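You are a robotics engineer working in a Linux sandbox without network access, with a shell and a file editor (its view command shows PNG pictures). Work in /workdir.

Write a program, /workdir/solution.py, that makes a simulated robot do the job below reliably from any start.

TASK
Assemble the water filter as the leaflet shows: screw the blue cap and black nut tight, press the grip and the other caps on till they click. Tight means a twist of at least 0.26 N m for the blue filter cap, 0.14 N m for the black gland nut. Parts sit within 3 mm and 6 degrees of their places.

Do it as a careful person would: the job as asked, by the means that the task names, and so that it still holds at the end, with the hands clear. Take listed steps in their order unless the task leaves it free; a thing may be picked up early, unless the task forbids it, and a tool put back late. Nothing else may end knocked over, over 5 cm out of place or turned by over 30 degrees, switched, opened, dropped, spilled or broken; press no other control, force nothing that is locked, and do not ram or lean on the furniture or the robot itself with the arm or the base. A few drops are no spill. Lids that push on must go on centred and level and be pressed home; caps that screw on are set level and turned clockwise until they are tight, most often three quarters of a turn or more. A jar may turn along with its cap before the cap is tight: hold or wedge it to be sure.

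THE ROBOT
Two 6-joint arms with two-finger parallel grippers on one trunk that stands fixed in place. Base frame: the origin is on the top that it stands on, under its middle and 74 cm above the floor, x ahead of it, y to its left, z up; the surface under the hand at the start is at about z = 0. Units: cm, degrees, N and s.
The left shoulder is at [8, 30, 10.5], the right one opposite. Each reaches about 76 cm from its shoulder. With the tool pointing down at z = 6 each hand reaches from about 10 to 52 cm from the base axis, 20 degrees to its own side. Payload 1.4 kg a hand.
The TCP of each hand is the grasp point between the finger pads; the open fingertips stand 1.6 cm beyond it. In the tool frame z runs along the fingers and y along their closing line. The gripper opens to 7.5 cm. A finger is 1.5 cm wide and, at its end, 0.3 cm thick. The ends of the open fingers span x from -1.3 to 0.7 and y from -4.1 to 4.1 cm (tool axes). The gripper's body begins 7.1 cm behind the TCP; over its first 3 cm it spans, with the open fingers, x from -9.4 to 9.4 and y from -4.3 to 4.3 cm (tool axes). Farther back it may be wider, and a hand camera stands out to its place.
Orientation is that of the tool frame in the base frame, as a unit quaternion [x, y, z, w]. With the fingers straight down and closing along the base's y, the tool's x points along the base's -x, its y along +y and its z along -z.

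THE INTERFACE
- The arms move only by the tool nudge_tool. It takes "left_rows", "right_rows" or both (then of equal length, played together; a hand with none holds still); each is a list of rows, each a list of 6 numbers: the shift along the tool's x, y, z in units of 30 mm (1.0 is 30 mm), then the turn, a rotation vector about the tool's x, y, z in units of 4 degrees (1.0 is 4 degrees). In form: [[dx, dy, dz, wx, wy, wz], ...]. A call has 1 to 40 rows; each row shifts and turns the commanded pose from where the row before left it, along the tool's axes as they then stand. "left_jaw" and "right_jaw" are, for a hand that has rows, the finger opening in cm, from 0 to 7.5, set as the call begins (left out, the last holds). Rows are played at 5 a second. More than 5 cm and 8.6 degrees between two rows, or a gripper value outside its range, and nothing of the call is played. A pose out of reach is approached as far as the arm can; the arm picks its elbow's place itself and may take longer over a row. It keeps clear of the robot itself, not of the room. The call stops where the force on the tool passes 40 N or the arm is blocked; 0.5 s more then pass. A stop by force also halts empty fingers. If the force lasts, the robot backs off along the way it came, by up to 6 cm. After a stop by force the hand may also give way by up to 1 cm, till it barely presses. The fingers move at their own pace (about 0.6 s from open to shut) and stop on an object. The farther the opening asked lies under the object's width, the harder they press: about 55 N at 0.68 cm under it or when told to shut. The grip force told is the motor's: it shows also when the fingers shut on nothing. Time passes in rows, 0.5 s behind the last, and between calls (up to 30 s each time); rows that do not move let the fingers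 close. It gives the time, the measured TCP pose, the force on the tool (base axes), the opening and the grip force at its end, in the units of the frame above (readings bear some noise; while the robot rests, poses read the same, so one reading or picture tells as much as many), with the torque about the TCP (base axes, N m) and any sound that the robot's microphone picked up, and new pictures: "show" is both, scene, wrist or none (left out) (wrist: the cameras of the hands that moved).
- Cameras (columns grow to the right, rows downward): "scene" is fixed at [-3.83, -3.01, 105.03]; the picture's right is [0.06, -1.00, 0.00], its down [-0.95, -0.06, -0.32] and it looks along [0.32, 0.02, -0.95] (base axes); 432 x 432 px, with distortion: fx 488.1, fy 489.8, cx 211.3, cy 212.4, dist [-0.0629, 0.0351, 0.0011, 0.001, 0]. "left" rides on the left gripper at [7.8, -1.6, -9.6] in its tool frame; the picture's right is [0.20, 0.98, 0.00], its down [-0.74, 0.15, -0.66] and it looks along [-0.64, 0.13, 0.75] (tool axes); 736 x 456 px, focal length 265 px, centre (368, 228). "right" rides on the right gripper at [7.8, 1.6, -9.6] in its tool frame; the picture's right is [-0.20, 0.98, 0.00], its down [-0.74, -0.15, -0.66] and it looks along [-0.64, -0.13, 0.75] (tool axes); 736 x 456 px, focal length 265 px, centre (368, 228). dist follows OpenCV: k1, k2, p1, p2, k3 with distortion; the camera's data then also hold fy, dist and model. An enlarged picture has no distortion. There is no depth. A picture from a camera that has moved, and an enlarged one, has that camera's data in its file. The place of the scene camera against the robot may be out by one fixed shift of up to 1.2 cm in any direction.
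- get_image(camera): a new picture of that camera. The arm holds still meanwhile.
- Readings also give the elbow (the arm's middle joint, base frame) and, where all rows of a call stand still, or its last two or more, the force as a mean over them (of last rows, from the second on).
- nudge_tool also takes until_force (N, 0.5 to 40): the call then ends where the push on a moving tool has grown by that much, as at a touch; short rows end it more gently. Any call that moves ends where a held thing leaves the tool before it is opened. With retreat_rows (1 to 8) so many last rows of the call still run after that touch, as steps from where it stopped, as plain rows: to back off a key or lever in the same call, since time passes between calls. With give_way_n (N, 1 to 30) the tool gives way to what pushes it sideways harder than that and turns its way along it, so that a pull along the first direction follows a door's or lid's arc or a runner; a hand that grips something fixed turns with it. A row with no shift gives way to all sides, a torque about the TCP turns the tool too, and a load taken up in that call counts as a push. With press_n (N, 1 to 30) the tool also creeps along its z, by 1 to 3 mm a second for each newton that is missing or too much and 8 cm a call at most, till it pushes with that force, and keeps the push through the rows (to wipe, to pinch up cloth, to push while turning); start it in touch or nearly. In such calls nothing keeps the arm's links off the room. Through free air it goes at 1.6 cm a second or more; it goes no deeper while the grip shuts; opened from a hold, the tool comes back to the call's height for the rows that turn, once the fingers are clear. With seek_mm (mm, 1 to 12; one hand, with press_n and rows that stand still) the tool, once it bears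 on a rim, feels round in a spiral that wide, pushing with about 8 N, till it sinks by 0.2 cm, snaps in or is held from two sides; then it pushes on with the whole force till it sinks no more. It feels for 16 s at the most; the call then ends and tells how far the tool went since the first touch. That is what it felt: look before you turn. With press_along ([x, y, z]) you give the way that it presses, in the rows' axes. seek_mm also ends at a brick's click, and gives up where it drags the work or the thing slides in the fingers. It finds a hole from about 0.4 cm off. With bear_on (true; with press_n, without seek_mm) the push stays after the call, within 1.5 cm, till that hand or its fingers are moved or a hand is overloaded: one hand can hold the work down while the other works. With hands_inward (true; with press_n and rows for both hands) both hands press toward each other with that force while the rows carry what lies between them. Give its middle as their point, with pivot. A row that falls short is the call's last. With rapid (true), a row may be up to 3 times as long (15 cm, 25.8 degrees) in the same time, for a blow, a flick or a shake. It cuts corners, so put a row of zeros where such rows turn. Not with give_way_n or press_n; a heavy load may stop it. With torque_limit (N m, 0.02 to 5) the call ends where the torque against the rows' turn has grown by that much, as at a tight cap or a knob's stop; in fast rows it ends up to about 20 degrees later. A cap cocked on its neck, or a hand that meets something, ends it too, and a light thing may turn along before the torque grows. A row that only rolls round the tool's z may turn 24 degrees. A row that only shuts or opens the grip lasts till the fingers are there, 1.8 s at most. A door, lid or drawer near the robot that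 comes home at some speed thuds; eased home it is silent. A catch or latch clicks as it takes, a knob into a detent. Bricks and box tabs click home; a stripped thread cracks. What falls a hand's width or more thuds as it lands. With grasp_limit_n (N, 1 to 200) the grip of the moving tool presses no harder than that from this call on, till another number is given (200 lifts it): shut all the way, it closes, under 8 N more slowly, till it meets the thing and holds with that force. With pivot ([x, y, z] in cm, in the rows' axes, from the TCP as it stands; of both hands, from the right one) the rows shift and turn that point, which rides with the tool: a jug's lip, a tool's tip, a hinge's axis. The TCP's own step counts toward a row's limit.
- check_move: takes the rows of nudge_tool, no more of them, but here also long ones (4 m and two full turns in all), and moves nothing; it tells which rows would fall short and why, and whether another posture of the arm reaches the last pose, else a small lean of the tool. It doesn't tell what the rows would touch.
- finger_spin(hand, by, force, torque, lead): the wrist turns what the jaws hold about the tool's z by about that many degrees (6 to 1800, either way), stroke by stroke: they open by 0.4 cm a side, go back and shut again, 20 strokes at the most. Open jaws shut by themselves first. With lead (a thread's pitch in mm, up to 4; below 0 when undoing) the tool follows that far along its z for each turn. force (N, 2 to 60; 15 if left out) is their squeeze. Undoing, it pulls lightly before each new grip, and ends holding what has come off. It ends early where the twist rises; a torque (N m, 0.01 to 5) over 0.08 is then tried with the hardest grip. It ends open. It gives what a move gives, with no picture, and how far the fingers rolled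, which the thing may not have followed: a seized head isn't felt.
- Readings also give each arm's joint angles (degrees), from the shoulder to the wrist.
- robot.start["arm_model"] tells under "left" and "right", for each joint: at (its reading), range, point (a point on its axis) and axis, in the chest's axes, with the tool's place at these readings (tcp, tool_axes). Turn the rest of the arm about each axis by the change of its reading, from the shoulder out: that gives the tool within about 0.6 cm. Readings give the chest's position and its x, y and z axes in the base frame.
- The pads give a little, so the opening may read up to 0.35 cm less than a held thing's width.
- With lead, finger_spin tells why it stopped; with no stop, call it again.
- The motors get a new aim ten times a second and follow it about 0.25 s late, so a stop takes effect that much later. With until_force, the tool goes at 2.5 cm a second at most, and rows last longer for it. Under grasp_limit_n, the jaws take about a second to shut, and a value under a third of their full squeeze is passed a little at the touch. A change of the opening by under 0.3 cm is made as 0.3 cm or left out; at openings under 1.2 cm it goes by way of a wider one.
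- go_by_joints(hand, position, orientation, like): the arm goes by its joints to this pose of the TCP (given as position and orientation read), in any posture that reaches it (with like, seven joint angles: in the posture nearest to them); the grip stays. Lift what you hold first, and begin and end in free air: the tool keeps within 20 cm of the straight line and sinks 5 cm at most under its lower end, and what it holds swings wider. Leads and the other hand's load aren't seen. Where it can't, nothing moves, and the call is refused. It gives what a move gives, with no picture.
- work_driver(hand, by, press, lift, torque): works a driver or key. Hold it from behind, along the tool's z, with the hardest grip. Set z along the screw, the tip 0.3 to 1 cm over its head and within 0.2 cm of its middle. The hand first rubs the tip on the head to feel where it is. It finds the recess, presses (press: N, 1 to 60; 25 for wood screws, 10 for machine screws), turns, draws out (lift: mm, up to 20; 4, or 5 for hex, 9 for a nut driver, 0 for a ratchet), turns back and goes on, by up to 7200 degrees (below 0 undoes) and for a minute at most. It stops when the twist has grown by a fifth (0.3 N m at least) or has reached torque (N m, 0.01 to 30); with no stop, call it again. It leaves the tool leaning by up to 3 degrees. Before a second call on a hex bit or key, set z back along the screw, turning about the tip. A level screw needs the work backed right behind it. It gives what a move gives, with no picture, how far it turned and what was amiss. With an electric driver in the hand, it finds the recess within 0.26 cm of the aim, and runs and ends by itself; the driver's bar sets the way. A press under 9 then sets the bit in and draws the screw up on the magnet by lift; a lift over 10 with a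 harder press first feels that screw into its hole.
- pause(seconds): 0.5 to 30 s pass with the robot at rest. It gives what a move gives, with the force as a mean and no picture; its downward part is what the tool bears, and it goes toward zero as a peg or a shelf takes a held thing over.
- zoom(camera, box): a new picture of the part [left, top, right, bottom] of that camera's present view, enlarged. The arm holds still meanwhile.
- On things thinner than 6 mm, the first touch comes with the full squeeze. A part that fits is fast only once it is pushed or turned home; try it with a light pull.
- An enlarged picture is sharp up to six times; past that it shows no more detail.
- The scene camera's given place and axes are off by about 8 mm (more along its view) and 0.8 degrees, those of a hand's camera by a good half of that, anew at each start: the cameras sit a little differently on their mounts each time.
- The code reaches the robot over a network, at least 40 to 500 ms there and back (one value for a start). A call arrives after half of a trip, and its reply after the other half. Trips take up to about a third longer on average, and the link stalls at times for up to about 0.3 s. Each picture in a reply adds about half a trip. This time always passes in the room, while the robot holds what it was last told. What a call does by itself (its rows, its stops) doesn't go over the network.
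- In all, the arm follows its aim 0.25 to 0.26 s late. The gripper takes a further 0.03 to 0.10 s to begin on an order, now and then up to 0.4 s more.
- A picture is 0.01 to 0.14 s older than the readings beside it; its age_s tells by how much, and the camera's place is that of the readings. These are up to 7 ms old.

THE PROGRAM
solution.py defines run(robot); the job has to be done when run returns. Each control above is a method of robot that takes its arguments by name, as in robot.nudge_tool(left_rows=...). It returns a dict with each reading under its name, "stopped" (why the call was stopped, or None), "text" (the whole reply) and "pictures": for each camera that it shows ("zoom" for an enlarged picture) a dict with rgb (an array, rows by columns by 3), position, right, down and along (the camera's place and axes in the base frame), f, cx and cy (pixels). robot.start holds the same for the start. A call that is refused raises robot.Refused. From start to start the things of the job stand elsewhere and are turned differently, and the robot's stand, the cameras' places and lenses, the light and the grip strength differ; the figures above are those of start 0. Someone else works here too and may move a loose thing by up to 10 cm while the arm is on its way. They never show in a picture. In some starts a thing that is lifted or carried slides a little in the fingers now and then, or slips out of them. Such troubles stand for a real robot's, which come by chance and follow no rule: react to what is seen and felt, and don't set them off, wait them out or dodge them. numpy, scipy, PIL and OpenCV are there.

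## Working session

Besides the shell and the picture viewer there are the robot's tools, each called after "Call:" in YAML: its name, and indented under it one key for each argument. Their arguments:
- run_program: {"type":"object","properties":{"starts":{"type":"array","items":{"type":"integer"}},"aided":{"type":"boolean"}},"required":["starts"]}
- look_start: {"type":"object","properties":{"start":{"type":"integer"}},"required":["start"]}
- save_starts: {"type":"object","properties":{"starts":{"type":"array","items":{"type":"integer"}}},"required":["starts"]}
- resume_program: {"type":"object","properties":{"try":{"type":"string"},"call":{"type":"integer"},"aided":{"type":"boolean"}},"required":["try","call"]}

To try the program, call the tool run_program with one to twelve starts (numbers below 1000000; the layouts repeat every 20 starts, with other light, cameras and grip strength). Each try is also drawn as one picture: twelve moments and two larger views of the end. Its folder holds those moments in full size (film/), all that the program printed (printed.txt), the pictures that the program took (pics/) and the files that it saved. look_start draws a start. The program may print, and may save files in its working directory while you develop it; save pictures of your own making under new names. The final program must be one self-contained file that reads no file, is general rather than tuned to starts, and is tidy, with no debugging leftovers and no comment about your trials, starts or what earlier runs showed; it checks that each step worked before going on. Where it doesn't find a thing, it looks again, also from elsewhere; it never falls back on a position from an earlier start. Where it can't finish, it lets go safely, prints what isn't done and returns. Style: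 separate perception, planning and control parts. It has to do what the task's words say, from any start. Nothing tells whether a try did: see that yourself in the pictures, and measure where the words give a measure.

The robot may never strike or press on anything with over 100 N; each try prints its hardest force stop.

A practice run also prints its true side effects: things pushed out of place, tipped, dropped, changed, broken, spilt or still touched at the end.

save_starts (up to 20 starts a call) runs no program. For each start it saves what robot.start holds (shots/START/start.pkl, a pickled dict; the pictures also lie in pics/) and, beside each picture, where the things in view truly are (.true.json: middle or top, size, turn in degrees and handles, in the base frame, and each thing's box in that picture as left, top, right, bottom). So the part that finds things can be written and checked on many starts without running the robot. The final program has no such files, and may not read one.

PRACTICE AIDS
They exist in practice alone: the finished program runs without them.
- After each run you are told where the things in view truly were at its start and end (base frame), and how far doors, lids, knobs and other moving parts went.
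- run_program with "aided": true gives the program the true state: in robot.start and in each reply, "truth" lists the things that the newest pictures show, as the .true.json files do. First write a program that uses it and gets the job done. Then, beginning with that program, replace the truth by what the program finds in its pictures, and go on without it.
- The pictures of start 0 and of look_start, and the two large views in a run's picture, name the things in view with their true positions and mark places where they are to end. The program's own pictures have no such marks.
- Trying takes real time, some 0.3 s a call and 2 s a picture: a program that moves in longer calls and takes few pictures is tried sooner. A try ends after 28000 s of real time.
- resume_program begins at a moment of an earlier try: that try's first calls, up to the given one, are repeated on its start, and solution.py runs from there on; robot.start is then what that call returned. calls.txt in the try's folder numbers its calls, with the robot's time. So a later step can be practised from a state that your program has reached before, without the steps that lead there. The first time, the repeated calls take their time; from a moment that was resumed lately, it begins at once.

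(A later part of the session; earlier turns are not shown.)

```bash
cd /workdir; cat src/c_vision.py src/g_spot.py
```

```text
from src.a_geom import *  # DEV
# =====================================================================================================================
# PERCEPTION: pictures, and fitting shapes to their edges
# =====================================================================================================================

TURNS = 8


def colour_labels(rgb, gains):
    """Names the colour of each pixel, after the camera's cast is taken out."""
    smooth = cv2.GaussianBlur(rgb.astype(np.float32), (0, 0), 0.8) * np.float32(gains) / 255
    hue, sat, val = cv2.split(cv2.cvtColor(smooth, cv2.COLOR_RGB2HSV))
    hue = np.where(hue > 300, hue - 360, hue)
    labels = np.full(hue.shape, GREY, np.uint8)
    lit = val > 0.07
    for colour, low, high, least in ((GREEN, 100, 195, 0.075), (WOOD, 18, 45, 0.18), (WOOD, 45, 85, 0.09),
                                     (BLUE, 200, 245, 0.38), (RED, -20, 11, 0.35), (ORANGE, 11, 33, 0.52),
                                     (YELLOW, 36, 51, 0.52), (YELLOW, 51, 72, 0.32)):
        labels[lit & (hue >= low) & (hue < high) & (sat > least)] = colour
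    return labels


class View:
    """A picture with the pose T of its camera (x to the right, y down, z ahead)."""

    def __init__(self, picture, T, gains=(1, 1, 1)):
        self.rgb = np.asarray(picture["rgb"])
        self.f, self.centre = picture["f"], np.array([picture["cx"], picture["cy"]]) - 0.5
        self.size = np.array(self.rgb.shape[1::-1])
        self.T, self.gains = T, gains
        self.labels = colour_labels(self.rgb, gains)
        self.tone = cv2.GaussianBlur(np.sqrt(self.rgb.astype(np.float32) + 12), (0, 0), 0.8)
        self._edge_distance = None

    @property
    def eye(self):
        return self.T[:3, 3]

    def without_grain(self, grain, point):
        """The view made so coarse that a pattern of this pitch (cm) near the point no longer shows."""
        shrink = 2.0 * norm(point - self.eye) / max(grain * self.f, 1e-9)
        if shrink >= 1:
            return self
        rgb = cv2.resize(cv2.GaussianBlur(self.rgb, (0, 0), 0.45 / shrink), None, fx=shrink, fy=shrink,
                         interpolation=cv2.INTER_AREA)
        cx, cy = (self.centre + 0.5) * shrink
        return View({"rgb": rgb, "f": self.f * shrink, "cx": cx, "cy": cy}, self.T, self.gains)

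    def project(self, points):
        q = apply(inv(self.T), points)
        return q[..., :2] / np.maximum(q[..., 2:], 1e-3) * self.f + self.centre

    def rays(self, pixels):
        q = (np.asarray(pixels, float) - self.centre) / self.f
        return unit(np.concatenate([q, np.ones_like(q[..., :1])], -1)) @ self.T[:3, :3].T

    def on_level(self, pixels, z):
        rays = self.rays(pixels)
        return self.eye + rays * ((z - self.eye[2]) / np.minimum(rays[..., 2:], -1e-3))

    def inside(self, pixels, margin=3):
        return np.all((pixels >= margin) & (pixels <= self.size - 1 - margin), axis=-1)

    def flow(self, points):
        """How each point's pixel moves with the point (n x 2 x 3)."""
        q = apply(inv(self.T), points)
        J = np.zeros((len(q), 2, 3))
        J[:, 0, 0] = J[:, 1, 1] = 1
        J[:, :, 2] = -q[:, :2] / q[:, 2:]
        return J @ self.T[:3, :3].T * (self.f / q[:, 2])[:, None, None]

    def lookup(self, image, pixels, layer=None):
        u = np.clip((pixels[..., 0] + 0.5).astype(int), 0, self.size[0] - 1)
        v = np.clip((pixels[..., 1] + 0.5).astype(int), 0, self.size[1] - 1)
        return image[v, u] if layer is None else image[layer, v, u]

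    def edge_distance(self):
        """For each of TURNS directions, the distance of each pixel from an edge that faces that way."""
        if self._edge_distance is None:
            tone = cv2.GaussianBlur(self.tone, (0, 0), 0.7)
            gx, gy = cv2.Sobel(tone, cv2.CV_32F, 1, 0) / 8, cv2.Sobel(tone, cv2.CV_32F, 0, 1) / 8
            edges = cv2.Canny((gx * 1000).astype(np.int16), (gy * 1000).astype(np.int16), 70, 140, L2gradient=True) > 0
            facing = np.arctan2(2 * (gx * gy).sum(2), (gx * gx - gy * gy).sum(2)) * TURNS / (2 * math.pi)
            self._edge_distance = np.stack([
                np.minimum(cv2.distanceTransform(
                    np.uint8(~(edges & (np.abs((facing - k + TURNS / 2) % TURNS - TURNS / 2) < 0.95))), cv2.DIST_L2, 3),
                    60) * 4 for k in range(TURNS)]).astype(np.uint8)
        return self._edge_distance


def alike(seen, meant):
    """Whether a pixel's label is what a surface of the colour `meant` shows."""
    return (seen == meant) | ((meant == DARK) & (seen == GREY)) | ((meant == CREAM) & ((seen == WOOD) | (seen == GREY)))


class Outline:
    """The edges of some things that a view should show, where the other things don't hide them."""

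    def __init__(self, view, things, others, about, spacing=5.0):
        points, tangents, smooth = [], [], []
        for thing in things:
            eye = apply(inv(thing.T), view.eye)
            for solid in thing.solids:
                p, t, s = solid.edges(eye, spacing * max(norm(solid.centre - eye), 8) / view.f)
                points.append(apply(thing.T, p)), tangents.append(t @ thing.T[:3, :3].T), smooth.append(s)
        points, tangents, smooth = (np.concatenate(c) for c in (points, tangents, smooth))
        keep = view.inside(view.project(points)) & ((points - view.eye) @ view.T[:3, 2] > 2)
        points, tangents, smooth = points[keep], tangents[keep], smooth[keep]
        pixels, flow = view.project(points), view.flow(points)
        normals = unit(np.einsum("nij,nj->ni", flow, tangents))[:, ::-1] * (1, -1)
        depth = np.linalg.norm(points - view.eye, axis=1)
        beside = np.array([-3.0, -0.5, 0.5, 3.0])[:, None, None] * normals + pixels
        far, colour, which = (a.reshape(4, -1) for a in cast(things + others, view.eye, view.rays(beside.reshape(-1, 2))))
        slack = 0.08 + 2 * depth / view.f
        nearest, farthest = far[1:3].min(0), far[1:3].max(0)
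        keep = (farthest > depth - slack) & ~((which >= len(things)) & (far < depth - 0.5)).any(0)
        keep &= (nearest < depth + 3 * slack) & (~smooth | (farthest > depth + 0.5))
        self.points, self.pixels, self.normals = points[keep], pixels[keep], normals[keep]
        self.colours = colour[1:3, keep]
        self.border = (farthest > depth + 0.3)[keep] | (self.colours[0] != self.colours[1])
        arms = self.points - about
        self.flow = np.concatenate([flow[keep], np.cross(arms[:, None], flow[keep])], axis=2)
        self.view = view

    def __len__(self):
        return len(self.points)

    def colour_step(self, pixels, normals, colours, reach):
        """+1 where the colours on both sides of an edge are as meant, -1 where they are swapped."""
        before, after = (self.view.lookup(self.view.labels, pixels + s * reach * normals) for s in (-1, 1))
        return (alike(before, colours[0]) * 1.0 - alike(after, colours[0]) + alike(after, colours[1])
                - alike(before, colours[1])) / np.maximum((colours > OTHER).sum(0), 1)

    def score(self, twists, width, most=260):
        """How well the picture bears out the outline, for each of many twists."""
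        pick = np.linspace(0, len(self) - 1, min(most, len(self))).astype(int)
        normals = self.normals[pick]
        pixels = self.pixels[pick] + (twists @ self.flow[pick].reshape(-1, 6).T).reshape(len(twists), -1, 2)
        layer = np.round(np.arctan2(normals[:, 1], normals[:, 0]) * TURNS / math.pi).astype(int) % TURNS
        near = np.exp(-0.5 * (np.arange(256) / 4 / width) ** 2)[self.view.lookup(self.view.edge_distance(), pixels, layer)]
        step = self.colour_step(pixels, normals, self.colours[:, pick], 1 + 1.5 * width)
        return ((near * np.where(self.border[pick], 1, 0.6) + step) * self.view.inside(pixels, 0)).sum(1) * len(self) / len(pick)

    def measure(self, width):
        """For each point: how far along its normal the picture's edge lies, and how clear that edge is."""
        reach = math.ceil(2.5 * width + 1.5)
        offsets = np.arange(-reach, reach + 0.1, 0.5)
        lines = self.pixels[:, None] + offsets[:, None] * self.normals[:, None]
        across = self.normals[:, None, ::-1] * (1, -1)
        tone = sum(cv2.remap(self.view.tone, (lines + s * across).astype(np.float32), None, cv2.INTER_LINEAR,
                             borderMode=cv2.BORDER_REPLICATE) for s in (-1.2, 0, 1.2)) / 3
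        slope = np.linalg.norm(tone[:, 2:] - tone[:, :-2], axis=2)
        left, mid, right = slope[:, :-2], slope[:, 1:-1], slope[:, 2:]
        places = offsets[2:-2] + 0.25 * (right - left) / np.maximum(2 * mid - left - right, 1e-6)
        clear = np.where((mid > left) & (mid >= right), np.clip((mid - 0.08) / (mid + 0.35), 0, 1), 0)
        step = self.colour_step(lines[:, 2:-2], self.normals[:, None], self.colours[:, :, None], 2.0)
        clear = clear * (1 + 0.7 * step)
        best = np.argmax(clear * np.exp(-0.5 * (offsets[2:-2] / (1.3 * width)) ** 2), axis=1)
        rows = np.arange(len(self))
        clear = clear[rows, best]
        return np.where(clear > 0, places[rows, best], 0), clear


class Fit:
    """Moves things, all as one, till their edges lie on those of one or more views."""

    def __init__(self, things, scenes, about, prior):
        self.things, self.scenes = things, scenes
        self.about, self.prior = np.asarray(about, float), prior
        self.size_doubt = 0.012 if len(things) == 1 else 0.001
        self.twist = np.zeros(6)
        self.cov = prior
        self.support, self.count, self.points, self.clarity, self.score = 0.0, 0, 0, 0.0, -math.inf

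    @property
    def motion(self):
        return twisted(np.eye(4), self.twist, self.about)

    @property
    def T(self):
        return self.motion @ self.things[0].T

    @property
    def merit(self):
        """The score, less a little for straying from the first guess."""
        return self.score - 0.006 * self.twist @ np.linalg.solve(self.prior, self.twist)

    def outlines(self, spacing=5.0):
        moved = [thing.at(self.motion @ thing.T) for thing in self.things]
        found = (Outline(view, moved, others, self.about + self.twist[:3], spacing) for view, others in self.scenes)
        return [outline for outline in found if len(outline)]

    def advance(self, step):
        self.twist = np.r_[self.twist[:3] + step[:3], rotvec(rot(step[3:]) @ rot(self.twist[3:]))]

    def search(self, seed=0, samples=700, rounds=7):
        """Looks for the best match anywhere within the prior, from coarse to fine."""
        rng = np.random.default_rng(seed)
        cov, stiffness = self.prior * 1.3, np.linalg.inv(self.prior)
        for _ in range(rounds):
            outlines = self.outlines(7.0)
            if not outlines:
                break
            flow = np.concatenate([np.einsum("ni,nij->nj", o.normals, o.flow) for o in outlines])
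            width = max(1.2, 0.4 * math.sqrt(np.median(np.einsum("ni,ij,nj->n", flow, cov, flow))))
            steps = rng.standard_normal((samples, 6)) @ np.linalg.cholesky(cov + 1e-12 * np.eye(6)).T
            steps[0] = 0
            total = steps + self.twist
            scores = sum(o.score(steps, width) for o in outlines) / len(flow)
            order = np.argsort(0.006 * np.einsum("ni,ij,nj->n", total, stiffness, total) - scores)
            elite = steps[order[:samples // 25]]
            middle = np.average(elite, axis=0, weights=1 / np.arange(1, len(elite) + 1))
            cov = 0.15 * cov + (elite - middle).T @ (elite - middle) / len(elite)
            self.advance(middle)
            self.score, self.points = scores[order[0]], len(flow)
            if width <= 1.2:
                break
        return self

    def refine(self, widths=(2.5, 1.8, 1.2, 1.0)):
        """Pulls the outline onto the nearest edges. A size that is slightly off isn't taken for a change of distance."""
        stiffness = np.linalg.inv(block_diag(self.prior, self.size_doubt ** 2))
        for width in widths:
            outlines = self.outlines()
            if not outlines:
                self.support, self.count = 0.0, 0
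                break
            J = np.concatenate([np.einsum("ni,nij->nj", o.normals, o.flow) for o in outlines])
            points = np.concatenate([o.points for o in outlines])
            J = np.c_[J, (J[:, :3] * (points - points.mean(0))).sum(1)]
            miss, clear = (np.concatenate(c) for c in zip(*(o.measure(width) for o in outlines)))
            step = np.zeros(7)
            for scale in (1.0, 0.7, 0.5, 0.5):
                weight = clear / (1 + ((miss - J @ step) / (scale * width + 0.2)) ** 2) ** 2 / max(1.0, len(J) / 60)
                H = J.T @ (J * weight[:, None]) * 4 + stiffness
                step = np.linalg.solve(H, J.T @ (weight * miss) * 4 - stiffness[:, :6] @ self.twist)
            self.advance(step[:6])
            border = np.concatenate([o.border for o in outlines])
            held = (np.abs(miss - J @ step) < 1.2) & (clear > 0.15)
            self.cov, self.count, self.clarity = np.linalg.inv(H)[:6, :6], int(held.sum()), float(clear[held].sum())
            self.support = float(np.average(held, weights=np.where(border, 1, 0.4)))
            self.score, self.points = sum(o.score(step[None, :6], 1.2)[0] for o in outlines) / len(J), len(J)
        return self


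def best_fit(things, scenes, about, prior, tries=2, enough=0.75):
    """The best of a fit from the given pose and of searches round it."""
    fits = [Fit(things, scenes, about, prior).refine()]
    for seed in range(tries):
        fits.append(Fit(things, scenes, about, prior).search(seed).refine())
        if fits[-1].support > enough:
            break
    return max(fits, key=lambda fit: fit.merit)


def part_fit(part, T, scenes, about, prior, tries=3):
    scenes = [(view.without_grain(part.grain, about), others) for view, others in scenes]
    return best_fit([part.thing(T)], scenes, about, prior, tries)


def part_spread(T, shift, lean):
    """The covariance of a round part's pose: its spin about its own axis is no unknown."""
    cov = spread(shift, (lean, lean, 0.01))
    cov[3:, 3:] = T[:3, :3] @ cov[3:, 3:] @ T[:3, :3].T
    return cov
from src.g_grasp import *  # DEV
# =====================================================================================================================
# PERCEPTION: making out the board, the leaflet and loose parts in pictures
# =====================================================================================================================

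BOARD_COLOUR = np.array([0.84, 1.0, 0.98])
ATTITUDES = [pose(R=rot(UP * bearing * DEG) @ rot(Y * lean * DEG))
             for lean in (0, 26, 50, 90, 132, 180) for bearing in range(0, 360, 30 if lean % 180 else 360)]


def grid(xs, ys, z):
    return np.stack([*np.meshgrid(xs, ys), np.full((len(ys), len(xs)), float(z))], axis=-1)


def shown(view, points, screens):
    """The pixels of points, and whether the view shows each past the screens."""
    pixels, far = view.project(points), np.linalg.norm(points - view.eye, axis=-1)
    seen = view.inside(pixels) & ((points - view.eye) @ view.T[:3, 2] > 3)
    seen[seen] = cast(screens, view.eye, unit(points[seen] - view.eye))[0] > far[seen] - 0.2
    return pixels, seen


def best_cover(scenes, points, rating, pattern, yaws):
    """Lays the views out on a level grid of 1 cm, and finds the pose at which a pattern matches their rated colours best."""
    layout = np.zeros(points.shape[:2], np.float32)
    for view, screens in scenes:
        pixels, seen = shown(view, points, screens)
        colours = view.lookup(cv2.blur(view.rgb, (3, 3)), pixels) * view.gains + 10.0
        layout += seen * rating(*np.moveaxis(colours, -1, 0)) / (1 + (np.linalg.norm(points - view.eye, axis=-1) / 55) ** 4)
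    found, offsets = [], grid(np.arange(-52, 53.0), np.arange(-52, 53.0), 0)
    for yaw in yaws:
        match = cv2.filter2D(layout, -1, np.float32(pattern(offsets @ rot(UP * yaw))), borderType=cv2.BORDER_CONSTANT)
        found.append((match.max(), pose(points[np.unravel_index(match.argmax(), match.shape)] * (1, 1, 0), rot(UP * yaw))))
    return max(found, key=lambda pair: pair[0])[1]


def board_guess(scenes):
    """The pose of the board's middle, but for half a turn."""
    def greenness(r, g, b):
        return np.clip(np.minimum(g - r, 2.5 * g - 1.5 * r - b) / (r + g + b) / 0.025, -1, 1)

    def pattern(offsets):
        beyond = (np.abs(offsets) - (10.5, 44, 9)).max(-1)
        return np.where(beyond < 0, 1, -0.6 * (beyond < 6))

    return best_cover(scenes, grid(np.arange(0, 75.0), np.arange(-85, 75.0), BOARD_TOP), greenness, pattern,
                      np.arange(-90, 90, 2) * DEG)


def leaflet_fit(scenes):
    """Fits the leaflet, starting from where its pale foot meets the table behind the board."""
    def paleness(r, g, b):
        return np.clip(np.minimum((b / r - 0.8) / 0.08, (b / g - 0.84) / 0.04 - 12 * np.maximum(g / r - b / g - 0.05, 0) / 0.5), -1, 1)

    def pattern(offsets):
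        x, beside = offsets[..., 0], np.abs(offsets[..., 1]) - 21
        return np.where((x > 0) & (beside < 0), 1.0, -1.0 - 2 * (x > 0)) * (np.abs(x) < 3.5) * (beside < 3)

    guess = best_cover(scenes, grid(np.arange(10, 38.0), np.arange(-40, 41.0), 0), paleness, pattern, np.arange(-20, 21, 2) * DEG)
    return best_fit([LEAFLET.at(guess)], scenes, guess[:3, 3], spread((0.6, 1.0, 0.05), (0.3, 0.3, 1.5)))


def white_balance(view, screens):
    """The gains that give the board its true colour in this view."""
    pixels, seen = shown(view, grid(np.arange(-6, 13.0), np.arange(-42, 43.0), BOARD_TOP), [BOARD, BODY] + screens)
    colours = view.lookup(view.rgb, pixels[seen]) + 1.0
    return BOARD_COLOUR / np.median(colours / colours[:, 1:2], axis=0) if seen.sum() > 50 else view.gains


def open_ground(view, ground, others, step=4):
    """For each pixel, the height at which it shows the ground (board, table or leaflet); nan where other things show."""
    pixels = grid(*(np.arange(step / 2, n, step) for n in view.size), 0)[..., :2]
    rays = view.rays(pixels.reshape(-1, 2))
    far, colour, which = cast(ground + others, view.eye, rays)
    height = view.eye[2] + np.minimum(far, 99) * rays[:, 2]
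    free = (which >= 0) & (which < len(ground)) & (far < 65) & ((which > 0) | (height < BOARD_TOP + 0.01))
    return cv2.resize(np.where(free, height, np.nan).reshape(pixels.shape[:2]), tuple(view.size), interpolation=cv2.INTER_NEAREST)


def patches(view, part, ground):
    """The middles of free-standing patches of the part's colour that are about its size, the likeliest first."""
    small, free = np.ones((3, 3), np.uint8), ground < BOARD_TOP + part.height + 1
    mask = cv2.morphologyEx(np.uint8(alike(view.labels, part.colour) & free), cv2.MORPH_OPEN, small)
    count, index, stats, middles = cv2.connectedComponentsWithStats(cv2.morphologyEx(mask, cv2.MORPH_CLOSE, small))
    rims = np.where(index > 0, 0, cv2.dilate(np.uint16(index), small, iterations=2))
    free[:2] = free[-2:] = free[:, :2] = free[:, -2:] = False
    cut = np.bincount(rims[~free], minlength=count) / np.maximum(np.bincount(rims.ravel(), minlength=count), 1)
    found = []
    for area, pixel, share in zip(stats[1:, cv2.CC_STAT_AREA], middles[1:], cut[1:]):
        depth = (view.on_level(pixel, 2.5) - view.eye) @ view.T[:3, 2]
        size = area * (depth / view.f) ** 2 * (view.rays(pixel) @ view.T[:3, 2]) / (math.pi * part.radius ** 2)
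        if share < (0.2 if part.colour in (GREY, DARK) else 0.4) and 0.2 < size < 1.5 + 1.2 * part.height / part.radius:
            found.append((abs(math.log(size / 1.2)) + 2 * share, pixel))
    return [pixel for _, pixel in sorted(found, key=lambda pair: pair[0])]


def rested(part, T, eye, level):
    """The pose T, slid along the line of sight till the part's lowest point is at that level."""
    sight = part.middle(T) - eye
    return shifted(T, sight * (level - apply(T, part.corners)[:, 2].min()) / min(sight[2], -1e-3))


def rest_poses(part, view, pixel, things):
    """The poses in which the part could lie, clear of the things, and show its colour at that pixel. Each with its level."""
    poses = []
    for T, mark, level in itertools.product(ATTITUDES, part.marks or (part.height / 2,), (0, BOARD_TOP)):
        axis = T[:3, 2]
        T = shifted(T, view.on_level(pixel, level + axis[2] * mark - (part.corners @ T[2, :3]).min()) - axis * mark)
        inside = over_board(part.middle(T))
        if (axis[2] > -0.1 or not part.reversible) and (inside > -1.5 if level else -24 < inside < 1.5):
            poses.append((T, level))
    cores = np.array([apply(T, UP * np.linspace(0.1, 0.9, 5)[:, None] * part.height) for T, _ in poses]).reshape(-1, 5, 3)
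    room = np.min([thing.gap(cores) for thing in things], axis=(0, 2))
    return [each for each, gap in zip(poses, room) if gap > 0.05 * part.height]


def free_leans(part):
    """The tilts at which the part lies still on a flat top."""
    outline = np.vstack([solid.profile for solid in part.solids])
    hull = ConvexHull(np.vstack([outline, outline * (-1, 1)]))
    faces = [np.arccos(-np.clip(normal[1], -1, 1)) for normal, (i, j) in zip(hull.equations, hull.simplices)
             if norm(hull.points[i] - hull.points[j]) > 0.7 * min(part.radius, part.height)]
    return np.array(faces)


def can_rest(part, T, things, slack):
    """Whether the part lies flat, or would run into one of the things if it fell a little farther."""
    if np.abs(free_leans(part) - tilt(T)).min() < slack * 12 * DEG:
        return True
    rim = apply(T, part.corners)
    foot = rim[rim[:, 2].argmin()]
    rim = rim[rim[:, 2] > foot[2] + 0.4]
    fallen = (rim - foot) @ rot(unit(np.cross(UP, part.middle(T) - foot)) * slack * 25 * DEG).T + foot
    return any(thing.gap(fallen).min() + 0.2 < min(thing.gap(rim).min(), 0.2) for thing in things)


def evidence(fit):
    """How much of the picture a fit explains, less what it expects in vain."""
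    return fit.score * fit.points + fit.clarity - 1.5 * (fit.points - fit.count) if fit.points else -math.inf


def levelled(part, T):
    """The pose T, turned about the part's middle till it stands straight, on its foot or on its head."""
    axis = UP * np.sign(T[2, 2])
    return aligned(T, part.middle(T) - axis * part.height / 2, axis)


def make_out(part, scene, poses, props):
    """Fits the part to a close view, starting from each of the poses. Returns the fit that the view bears out best."""
    view, others = scene
    middle, size = part.middle(poses[0][0]), math.hypot(part.radius, part.height / 2)
    coarse, fine = ([(view.without_grain(grain, middle), others)] for grain in (size / 14, max(part.grain, size / 40)))

    def trial(T, level, straight, scenes, shift, lean):
        T = rested(part, levelled(part, T) if straight else T, view.eye, level)
        return Fit([part.thing(T)], scenes, part.middle(T), part_spread(T, (shift, shift, 0.1), 0.4 if straight else lean))

    def worth(fit, straight):
        if straight:
            return evidence(fit) + (1.0 if part.grain else 0.2) * fit.points
        return evidence(fit) - 1e3 * (not can_rest(part, fit.T, props, 0.6))

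    best = []
    for straight in (True, False):
        fits = [(trial(T, level, straight, coarse, 0.25 * size, 8).search(0, 250, 5 if straight else 2), level)
                for T, level in poses if straight == (abs(T[2, 2]) > 0.998)]
        fits.sort(key=lambda pair: -pair[0].score)
        for keep, scenes, shift, lean in ((12, coarse, 0.1 * size, 7), (6, fine, 0.05 * size, 4), (2, fine, 0.03 * size, 2)):
            fits = [(trial(fit.T, level, straight, scenes, shift, lean).search(1, 400).refine(), level) for fit, level in fits[:keep]]
            fits.sort(key=lambda pair: -worth(pair[0], straight))
        best += [(worth(fit, straight), fit, level) for fit, level in fits]
    return max(best, key=lambda each: each[0])[1]


def convincing(part, fit, least):
    """Whether a fit scores at least so much, and the part's colour fills its outline and ends there."""
    view, others = fit.scenes[0]
    corners = view.project(apply(fit.T, part.corners))
    margin = 0.2 * np.ptp(corners, axis=0)
    pixels = grid(*np.linspace(corners.min(0) - margin, corners.max(0) + margin, 40).T, 0)[..., :2].reshape(-1, 2)
    pixels = pixels[view.inside(pixels)]
    _, colour, which = cast([part.thing(fit.T)] + others, view.eye, view.rays(pixels))
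    face, around = (which == 0) & (colour > OTHER), (which > 0) & ((colour == GREEN) | (colour == WOOD))
    if fit.score < least or fit.support < 0.52 or fit.points < 45 or face.sum() < 20 or around.sum() < 20:
        return False
    labels, light = view.lookup(view.labels, pixels), view.lookup(view.rgb, pixels).max(1)
    dark = np.percentile(light[face], 25) < 0.78 * np.percentile(light[around], 75)
    LOG("   looks", alike(labels, colour)[face].mean(), alike(labels, part.colour)[around].mean(), dark)  # DBG
    return (alike(labels, colour)[face].mean() > 0.62 and alike(labels, part.colour)[around].mean() < 0.25
            and (dark or part.colour != DARK))
```

```bash
cd /workdir; cat devhook.py m5.py build.py dev.py sc.py
```

```text
import pickle as _pk, time as _tm, os as _os
np.set_printoptions(precision=2,suppress=True,linewidth=200)
_R=[None]
class Logged:
    """dev only: records calls and replies"""
    most=1500; limit=5000
    def __init__(s, robot, n=0):
        s.t0=_tm.time()
        s._r=robot; s.start=robot.start; s.Refused=robot.Refused; s.n=n; s.t=0; _R[0]=s
        s._f=open('log.stream','wb'); s._put('start',{},robot.start); s._l=open('dbg.txt','w'); _os.makedirs('dbg',exist_ok=True)
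    def _put(s,name,kw,r):
        if isinstance(r,dict):
            s.t=r.get('time',s.t)
            r=dict(r); r['pictures']={k:{**p,'rgb':cv2.imencode('.jpg',np.asarray(p['rgb']),[cv2.IMWRITE_JPEG_QUALITY,97,cv2.IMWRITE_JPEG_SAMPLING_FACTOR,cv2.IMWRITE_JPEG_SAMPLING_FACTOR_444])[1]} for k,p in r.get('pictures',{}).items()}
        _pk.dump((name,kw,r),s._f); s._f.flush()
    def __getattr__(s,name):
        def f(**kw):
            s.n+=1
            if s.n>s.most or _tm.time()-s.t0>s.limit: LOG('WATCHDOG'); raise SystemExit('watchdog')
            try: r=getattr(s._r,name)(**kw)
            except s.Refused as e:
                s._put(name,kw,str(e)); raise
            s._put(name,kw,r)
            odd={k:str(v)[:110] for k,v in r.items() if not k.startswith(('left','right','chest','taken','stops so')) and 'times;' not in k and k not in('text','time','pictures','truth') and v is not None}
            if odd: LOG('  !',name,odd)
            return r
        return f
def LOG(*a):
    s=_R[0]; print(f'[{s.n} {s.t:.0f}s {(_tm.time()-s.t0)/60:.0f}m]',*[round(x,2) if isinstance(x,float) else x for x in a],file=s._l,flush=True)
def DBG(kind,name,fit):
    s=_R[0]; LOG('   ',kind,name,fit.twist[:3],fit.twist[3:]/DEG,'sup',fit.support,fit.count,'sc',float(fit.score))
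    ims=[]
    for v,others in fit.scenes:
        im=(255*(v.rgb[:,:,::-1]/255.)**.7).astype(np.uint8).copy()
        o=Outline(v,[t.at(fit.motion@t.T) for t in fit.things],others,np.zeros(3),5.0)
        if len(o):
            for p,m,c in zip(o.pixels,*o.measure(1.0)): cv2.circle(im,(int(p[0]*16),int(p[1]*16)),14,(0,255,0) if abs(m)<1.2 and c>.15 else (255,0,255),-1,cv2.LINE_AA,4)
        cv2.putText(im,f'{s.n} {kind} {name} {fit.support:.2f}',(5,20),0,.7,(0,0,255),2); ims.append(im)
    if kind in('compare','inspect','refit','inhand','pin','examine'):
        sol=lambda t:[(type(x).__name__,vars(x)) for x in t.solids]
        with open('scenes.stream','ab') as f: _pk.dump((s.n,kind,name,fit.T,[(cv2.imencode('.jpg',v.rgb,[1,96])[1],v.f,v.centre,v.T,[(sol(t),t.T) for t in o]) for v,o in fit.scenes]),f)
    for k,im in enumerate(ims): cv2.imwrite(f'dbg/{s.n:04d}_{kind}{k}.jpg',im,[cv2.IMWRITE_JPEG_QUALITY,85])
def SAVE(F,tag=''):
    import sys,types; m=types.ModuleType(Fitter.__module__); m.__dict__.update(globals()); sys.modules[Fitter.__module__]=m
    r=F.rig.robot; rep=F.rig.reply; F.rig.robot=None; F.rig.reply={}
    _pk.dump(F,open(f'ck_{r.n}.pkl','wb')); F.rig.robot=r; F.rig.reply=rep; LOG('SAVE',tag)
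class _U(_pk.Unpickler):
    def find_class(s,m,n): return globals()[n] if n in globals() and m.split('.')[0] not in('numpy','scipy','builtins') else super().find_class(m,n)
def RESTORE(robot,run,n):
    F=_U(open(f'/workdir/runs/{run}/ck_{n}.pkl','rb')).load(); F.rig.robot=Logged(robot,n)
    for p,q in zip(F.bench.parts,leaflet_parts()):
        for k,v in vars(q).items():
            if k not in('T','in_hand','placed','onto','fast','turned','upheld','misses','last_seen'): setattr(p,k,v)
    F.rig.call('pause',seconds=.5); return F
START=int(_os.getcwd().split('start')[-1]) if 'start' in _os.getcwd() else 0
def TRUTH():
    import json; T={}
    for k in range(3):
      for c in ('scene','left','right'):
        fn=f'/workdir/shots/{START%20+20*k}/pics/000_{c}.true.json'
        if _os.path.exists(fn):
            for t in json.load(open(fn))['things']: T.setdefault(t['name'],t)
    return T
def TRUE(p):
    t=[t for n,t in TRUTH().items() if p.name.split()[0 if 'cap' in p.name else -1] in n.split()]
    return t[0] if t else None
_bugs=[0]
def TROUBLE(e):
    LOG('TROUBLE',e)
    if not isinstance(e,Trouble):
        import traceback; LOG('BUG',traceback.format_exc()); _bugs[0]+=1
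        if _bugs[0]>2: raise SystemExit('bugs')
def WAKE(F):
    up=[[0,0,-.5,0,0,0]]+[[0,0,-.5,0,-1,0]]*4
    F.rig.call('nudge_tool',left_rows=up,right_rows=up)
    for a in F.arms: F.eyes.find_mount(a)
def AIDED(F):
    TR=TRUTH(); b=TR['filter pump body']['centre']; W=pose([-b[0],-b[1],0]); F.bench.base=W; F.bench.board_found=True; F.bench.unknown_height=0
    for a in F.arms: a.set_work(W,0,0)
    lf=TR['water filter leaflet']; F.bench.leaflet=W@pose([*lf['centre'][:2],0],rot(UP*(lf['yaw']+90)*DEG))@pose([-9.65,0,0])
    for p in F.bench.parts:
        t=TRUE(p)
        if p.T is None and t:
            c=apply(W,t['centre']); tl=t['tilt']*DEG; ax=np.array([np.sign(c[0])*math.sin(tl),0,math.cos(tl)]); p.T=axis_pose(c-ax*p.height/2,ax)
    WAKE(F)
    for a in F.arms:
        F.mover.look_at(a,np.array([[0,0,4.]]),(30,38),(45,80),[]); F.eyes.locate(a); F.mover.park(a); F.eyes.locate(a)
def KEEP(tag,scenes,F):
    sol=lambda t:[(type(x).__name__,vars(x)) for x in t.solids]
    with open('survey.stream','ab') as f: _pk.dump((tag,F.bench.base,[(cv2.imencode('.png',v.rgb)[1],v.f,v.centre,v.T,[(sol(t),t.T) for t in o],side,balls) for v,o,side,balls in scenes]),f)
_run=run; SETBACKS=Exception
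def run(robot):
    _run(Logged(robot)); LOG('END')
import sys,re,glob
# usage: build.py main_file   (dev build)  |  build.py final
def cat(fs,drop): return '\n\n'.join(''.join(l for l in open(f) if not l.rstrip().endswith(drop)).strip('\n')+'\n' for f in fs)
fs=sorted(glob.glob('src/?_*.py'))
if sys.argv[1]=='final': s=cat(fs,('# DEV','# DBG'))
else: s='import os\nos.environ["OMP_NUM_THREADS"]=os.environ["OPENBLAS_NUM_THREADS"]="1"\n'+cat(fs,('# DEV',))+'\n\n'+open('devhook.py').read()+'\n\n'+cat([sys.argv[1]],('# DEV',))
open('solution.py','w').write(s);compile(s,'solution.py','exec')
import pickle,cv2,numpy as np,time
from mont import mont
from src.a_geom import *
from src.c_vision import *
np.set_printoptions(precision=2,suppress=True,linewidth=200)
def camT(p):
    R=np.c_[p['right'],p['down'],p['along']];return pose(p['position'],Rotation.from_matrix(R).as_matrix())
def toolT(r,s): return pose(r[s+'_position'],Rotation.from_quat(r[s+'_orientation']).as_matrix())
def draw(view,things,others=[],k=1,gamma=1,im=None,col=None,crop=False):
    if im is None:
        im=view.rgb[:,:,::-1]
        im=cv2.resize((255*(im/255.)**gamma).astype(np.uint8),None,fx=k,fy=k,interpolation=cv2.INTER_CUBIC)
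    o=Outline(view,things,others,np.zeros(3),4.0)
    if len(o):
        miss,clear=o.measure(1.0)
        for p,m,c in zip(o.pixels,miss,clear):
            q=((p+.5)*k-.5)*16
            cv2.circle(im,(int(q[0]),int(q[1])),14,col or ((0,255,0) if abs(m)<1.2 and c>.15 else (255,0,255)),-1,cv2.LINE_AA,4)
        if crop:
            lo=np.maximum(o.pixels.min(0)-12,0)*k;hi=(o.pixels.max(0)+12)*k
            im=im[int(lo[1]):int(hi[1]),int(lo[0]):int(hi[0])]
    return im
PAL=np.array([(0,0,0),(60,140,60),(90,160,200),(128,128,128),(30,30,30),(255,60,0),(0,0,255),(0,128,255),(0,255,255),(200,230,230)],np.uint8)
from src.e_motion import *
def load(run,decode=True):
    out=[];f=open(f'/workdir/runs/{run}/log.stream','rb')
    while True:
        try: n,kw,r=pickle.load(f)
        except Exception: return out
        if isinstance(r,dict) and decode:
            for p in r['pictures'].values(): p['rgb']=cv2.imdecode(p['rgb'],1)
        out.append((n,kw,r))
from dev import *
import glob,src.a_geom as G
def mk(t):
    out=[]
    for n,d in t[0]:
        o=getattr(G,n).__new__(getattr(G,n)); o.__dict__.update(d); out.append(o)
    return Thing(out,t[1])
def scenes(runs,name=None,kinds=None):
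    for run in sorted(glob.glob('/workdir/runs/'+runs)):
        try: f=open(run+'/scenes.stream','rb')
        except OSError: continue
        while True:
            try: n,kind,nm,T,S=pickle.load(f)
            except Exception: break
            if (name is None or nm==name) and (kinds is None or kind in kinds):
                yield run.split('/')[-1],n,kind,nm,T,[(View(dict(rgb=cv2.imdecode(j,1),f=fl,cx=c[0]+.5,cy=c[1]+.5),VT),[mk(t) for t in o]) for j,fl,c,VT,o in S]
def crop(view,thing,others,size=380,overlay=True):
    pts=np.vstack([apply(thing.T,s.balls(0.)[:,:3]) for s in thing.solids]); p=view.project(pts); c=(p.min(0)+p.max(0))/2; r=(p.max(0)-p.min(0)).max()*.62
    k=size/(2*r); M=np.array([[k,0,size/2-k*c[0]],[0,k,size/2-k*c[1]]])
    im=cv2.warpAffine((255*(view.rgb[:,:,::-1]/255.)**.7).astype(np.uint8),M,(size,size),flags=cv2.INTER_CUBIC)
    o=Outline(view,[thing],others,np.zeros(3),6.0)
    if len(o) and overlay:
        for q,m,cl in zip(o.pixels@M[:,:2].T+M[:,2],*o.measure(1.0)): cv2.circle(im,(int(q[0]*16),int(q[1]*16)),14,(0,255,0) if abs(m)<1.2 and cl>.15 else (255,0,255),-1,cv2.LINE_AA,4)
    return im
P={p.name:p for p in leaflet_parts()}
```

```bash
cd /workdir; grep -n -E "SAVE|TROUBLE|PLAN|!" runs/023_start210/dbg.txt | cut -c1-260 | head -90
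```

```text
41:[25 18s 3m] SAVE cartridge
42:[25 18s 3m] PLAN cartridge right 20.0 4.63
83:[60 78s 6m] SAVE carbon core
84:[60 78s 6m] PLAN carbon core right 25.0 4.46
122:[94 123s 10m] SAVE gasket
123:[94 123s 10m] PLAN gasket right 10.0 2.92
160:[126 177s 14m] SAVE blue cap
161:[126 177s 14m] PLAN blue cap right -10.0 2.79
166:[131 190s 14m] PLAN blue cap left -110.0 1.26
167:[133 209s 15m]   ! nudge_tool {'stopped': 'stopped in row 21 (left hand): the force on the tool passed its limit at 42 N (the readings are from after the', 'stopped in row 21 (left hand)': 'the force on the tool passed its limit at 42 N (the readings are f
168:[133 209s 15m] TROUBLE the left arm was held up on its way: stopped in row 21 (left hand): the force on the tool passed its limit at 42 N (the readings are from after the stop) (hand on the other arm); the commanded pose is now the measured one
169:[135 211s 16m] PLAN blue cap left 125.0 -0.05
170:[137 226s 16m] TROUBLE the left arm was held up on its way: None
171:[137 226s 16m] PLAN blue cap left -110.0 -0.74
172:[139 237s 17m] TROUBLE the left arm finds no way
173:[139 237s 17m] PLAN blue cap left 125.0 -2.05
174:[141 246s 17m] TROUBLE the left arm was held up on its way: None
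175:[141 246s 17m] PLAN blue cap left -110.0 -2.74
176:[142 259s 18m]   ! nudge_tool {'stopped': 'stopped in row 29 (left hand): the force on the tool passed its limit at 49 N (the readings are from after the', 'stopped in row 29 (left hand)': 'the force on the tool passed its limit at 49 N (the readings are f
177:[142 259s 18m] TROUBLE the left arm was held up on its way: stopped in row 29 (left hand): the force on the tool passed its limit at 49 N (the readings are from after the stop) (hand on the other arm); the commanded pose is now the measured one
178:[145 262s 18m] PLAN blue cap left 125.0 -4.05
179:[147 275s 19m] TROUBLE the left arm was held up on its way: None
180:[147 275s 19m] PLAN blue cap left -110.0 -4.74
181:[148 286s 19m] TROUBLE the left arm was held up on its way: None
182:[148 286s 19m] PLAN blue cap left 125.0 -6.05
183:[149 298s 20m] TROUBLE the left arm was held up on its way: None
184:[149 298s 20m] PLAN blue cap left -110.0 -6.74
185:[151 311s 20m] TROUBLE the left arm was held up on its way: None
186:[151 311s 20m] PLAN blue cap left 125.0 -8.05
187:[153 323s 21m] TROUBLE the left arm was held up on its way: None
188:[153 323s 21m] PLAN blue cap left -110.0 -8.74
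189:[154 331s 21m] TROUBLE the right arm was held up on its way: None
190:[154 331s 21m] PLAN blue cap left 125.0 -10.05
191:[155 338s 21m] TROUBLE the right arm was held up on its way: None
192:[155 338s 21m] PLAN blue cap left -110.0 -10.74
193:[156 346s 22m] TROUBLE the right arm was held up on its way: None
194:[156 346s 22m] PLAN blue cap left 125.0 -12.05
195:[157 353s 22m] TROUBLE the right arm was held up on its way: None
196:[157 353s 22m] PLAN blue cap left -110.0 -12.74
197:[158 362s 22m] TROUBLE the right arm was held up on its way: None
198:[158 362s 23m] PLAN blue cap left 125.0 -14.05
199:[159 368s 23m] TROUBLE the right arm was held up on its way: None
200:[159 368s 23m] PLAN blue cap left -110.0 -14.74
201:[160 376s 23m] TROUBLE the right arm was held up on its way: None
```

```bash
cd /workdir; grep -n -E "SAVE|TROUBLE|PLAN|!" runs/023_start216/dbg.txt | cut -c1-260 | tail -70
```

```text
59:[41 47s 4m] SAVE cartridge
60:[41 47s 4m] PLAN cartridge right 20.0 4.67
88:[67 87s 7m] SAVE carbon core
89:[67 87s 7m] PLAN carbon core right 25.0 4.45
129:[103 129s 11m] SAVE gasket
130:[103 129s 11m] PLAN gasket right 10.0 2.8
167:[133 166s 13m] SAVE blue cap
168:[133 166s 13m] PLAN blue cap right 15.0 5.8
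201:[163 208s 17m] SAVE fasten
225:[205 322s 25m]   ! nudge_tool {'stopped': 'stopped in row 26 (right hand): the torque grew by the amount asked; the commanded pose is now the measured on', 'stopped in row 26 (right hand)': 'the torque grew by the amount asked; the commanded pose is now th
236:[214 329s 25m] SAVE orange cap
237:[214 329s 25m] PLAN orange cap right 20.0 4.85
270:[244 370s 28m]   ! nudge_tool {'heard': 'snap'}
276:[249 373s 28m] SAVE strainer
277:[249 373s 28m] PLAN strainer left 20.0 4.7
337:[299 431s 32m] SAVE yellow cap
338:[299 431s 32m] PLAN yellow cap left 20.0 5.14
371:[328 472s 34m]   ! nudge_tool {'heard': 'snap'}
377:[333 475s 34m] SAVE valve ball
378:[333 475s 34m] PLAN valve ball right 10.0 4.55
387:[348 504s 36m] SAVE piston
388:[348 504s 36m] PLAN piston right 35.0 5.07
444:[394 553s 40m] SAVE black nut
445:[394 553s 40m] PLAN black nut right 20.0 4.89
494:[432 608s 44m] SAVE fasten
519:[475 722s 52m]   ! nudge_tool {'stopped': 'stopped in row 23 (right hand): the torque grew by the amount asked; the commanded pose is now the measured on', 'stopped in row 23 (right hand)': 'the torque grew by the amount asked; the commanded pose is now th
532:[486 730s 53m] SAVE red grip
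533:[486 730s 53m] PLAN red grip right 35.0 3.04
534:[487 737s 53m] TROUBLE the right arm was held up on its way: None
535:[487 737s 53m] PLAN red grip right -10.0 1.19
541:[493 747s 54m] PLAN red grip right 35.0 0.91
542:[494 753s 54m] TROUBLE the right arm was held up on its way: None
543:[494 753s 54m] PLAN red grip right 35.0 -1.09
554:[509 768s 55m] TROUBLE the fingers missed the red grip
555:[509 768s 55m] PLAN red grip right 40.0 -3.22
556:[510 769s 55m] TROUBLE the right arm was held up on its way: None
557:[510 769s 55m] PLAN red grip right 40.0 -5.22
558:[511 770s 55m] TROUBLE the right arm was held up on its way: None
559:[511 770s 55m] PLAN red grip right 40.0 -7.22
560:[512 771s 55m] TROUBLE the right arm was held up on its way: None
561:[512 771s 55m] PLAN red grip right 40.0 -9.22
562:[513 772s 55m] TROUBLE the right arm was held up on its way: None
563:[513 772s 55m] PLAN red grip right 40.0 -11.22
564:[514 774s 55m] TROUBLE the right arm was held up on its way: None
565:[514 774s 55m] PLAN red grip right 40.0 -13.22
566:[515 775s 55m] TROUBLE the right arm was held up on its way: None
567:[515 775s 55m] PLAN red grip right 40.0 -15.22
568:[516 776s 55m] TROUBLE the right arm was held up on its way: None
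569:[516 776s 55m] PLAN red grip right 40.0 -17.22
570:[517 777s 55m] TROUBLE the right arm was held up on its way: None
571:[517 777s 55m] PLAN red grip right 40.0 -19.22
572:[518 779s 55m] TROUBLE the right arm was held up on its way: None
573:[518 779s 55m] PLAN red grip right 40.0 -21.22
574:[519 780s 55m] TROUBLE the right arm was held up on its way: None
575:[519 780s 55m] PLAN red grip right 40.0 -23.22
576:[520 781s 55m] TROUBLE the right arm was held up on its way: None
577:[520 781s 55m] PLAN red grip right 40.0 -25.22
578:[521 782s 55m] TROUBLE the right arm was held up on its way: None
579:[521 782s 55m] PLAN red grip right 40.0 -27.22
580:[522 784s 55m] TROUBLE the right arm was held up on its way: None
581:[522 784s 55m] PLAN red grip right 40.0 -29.22
582:[523 785s 55m] TROUBLE the right arm was held up on its way: None
```

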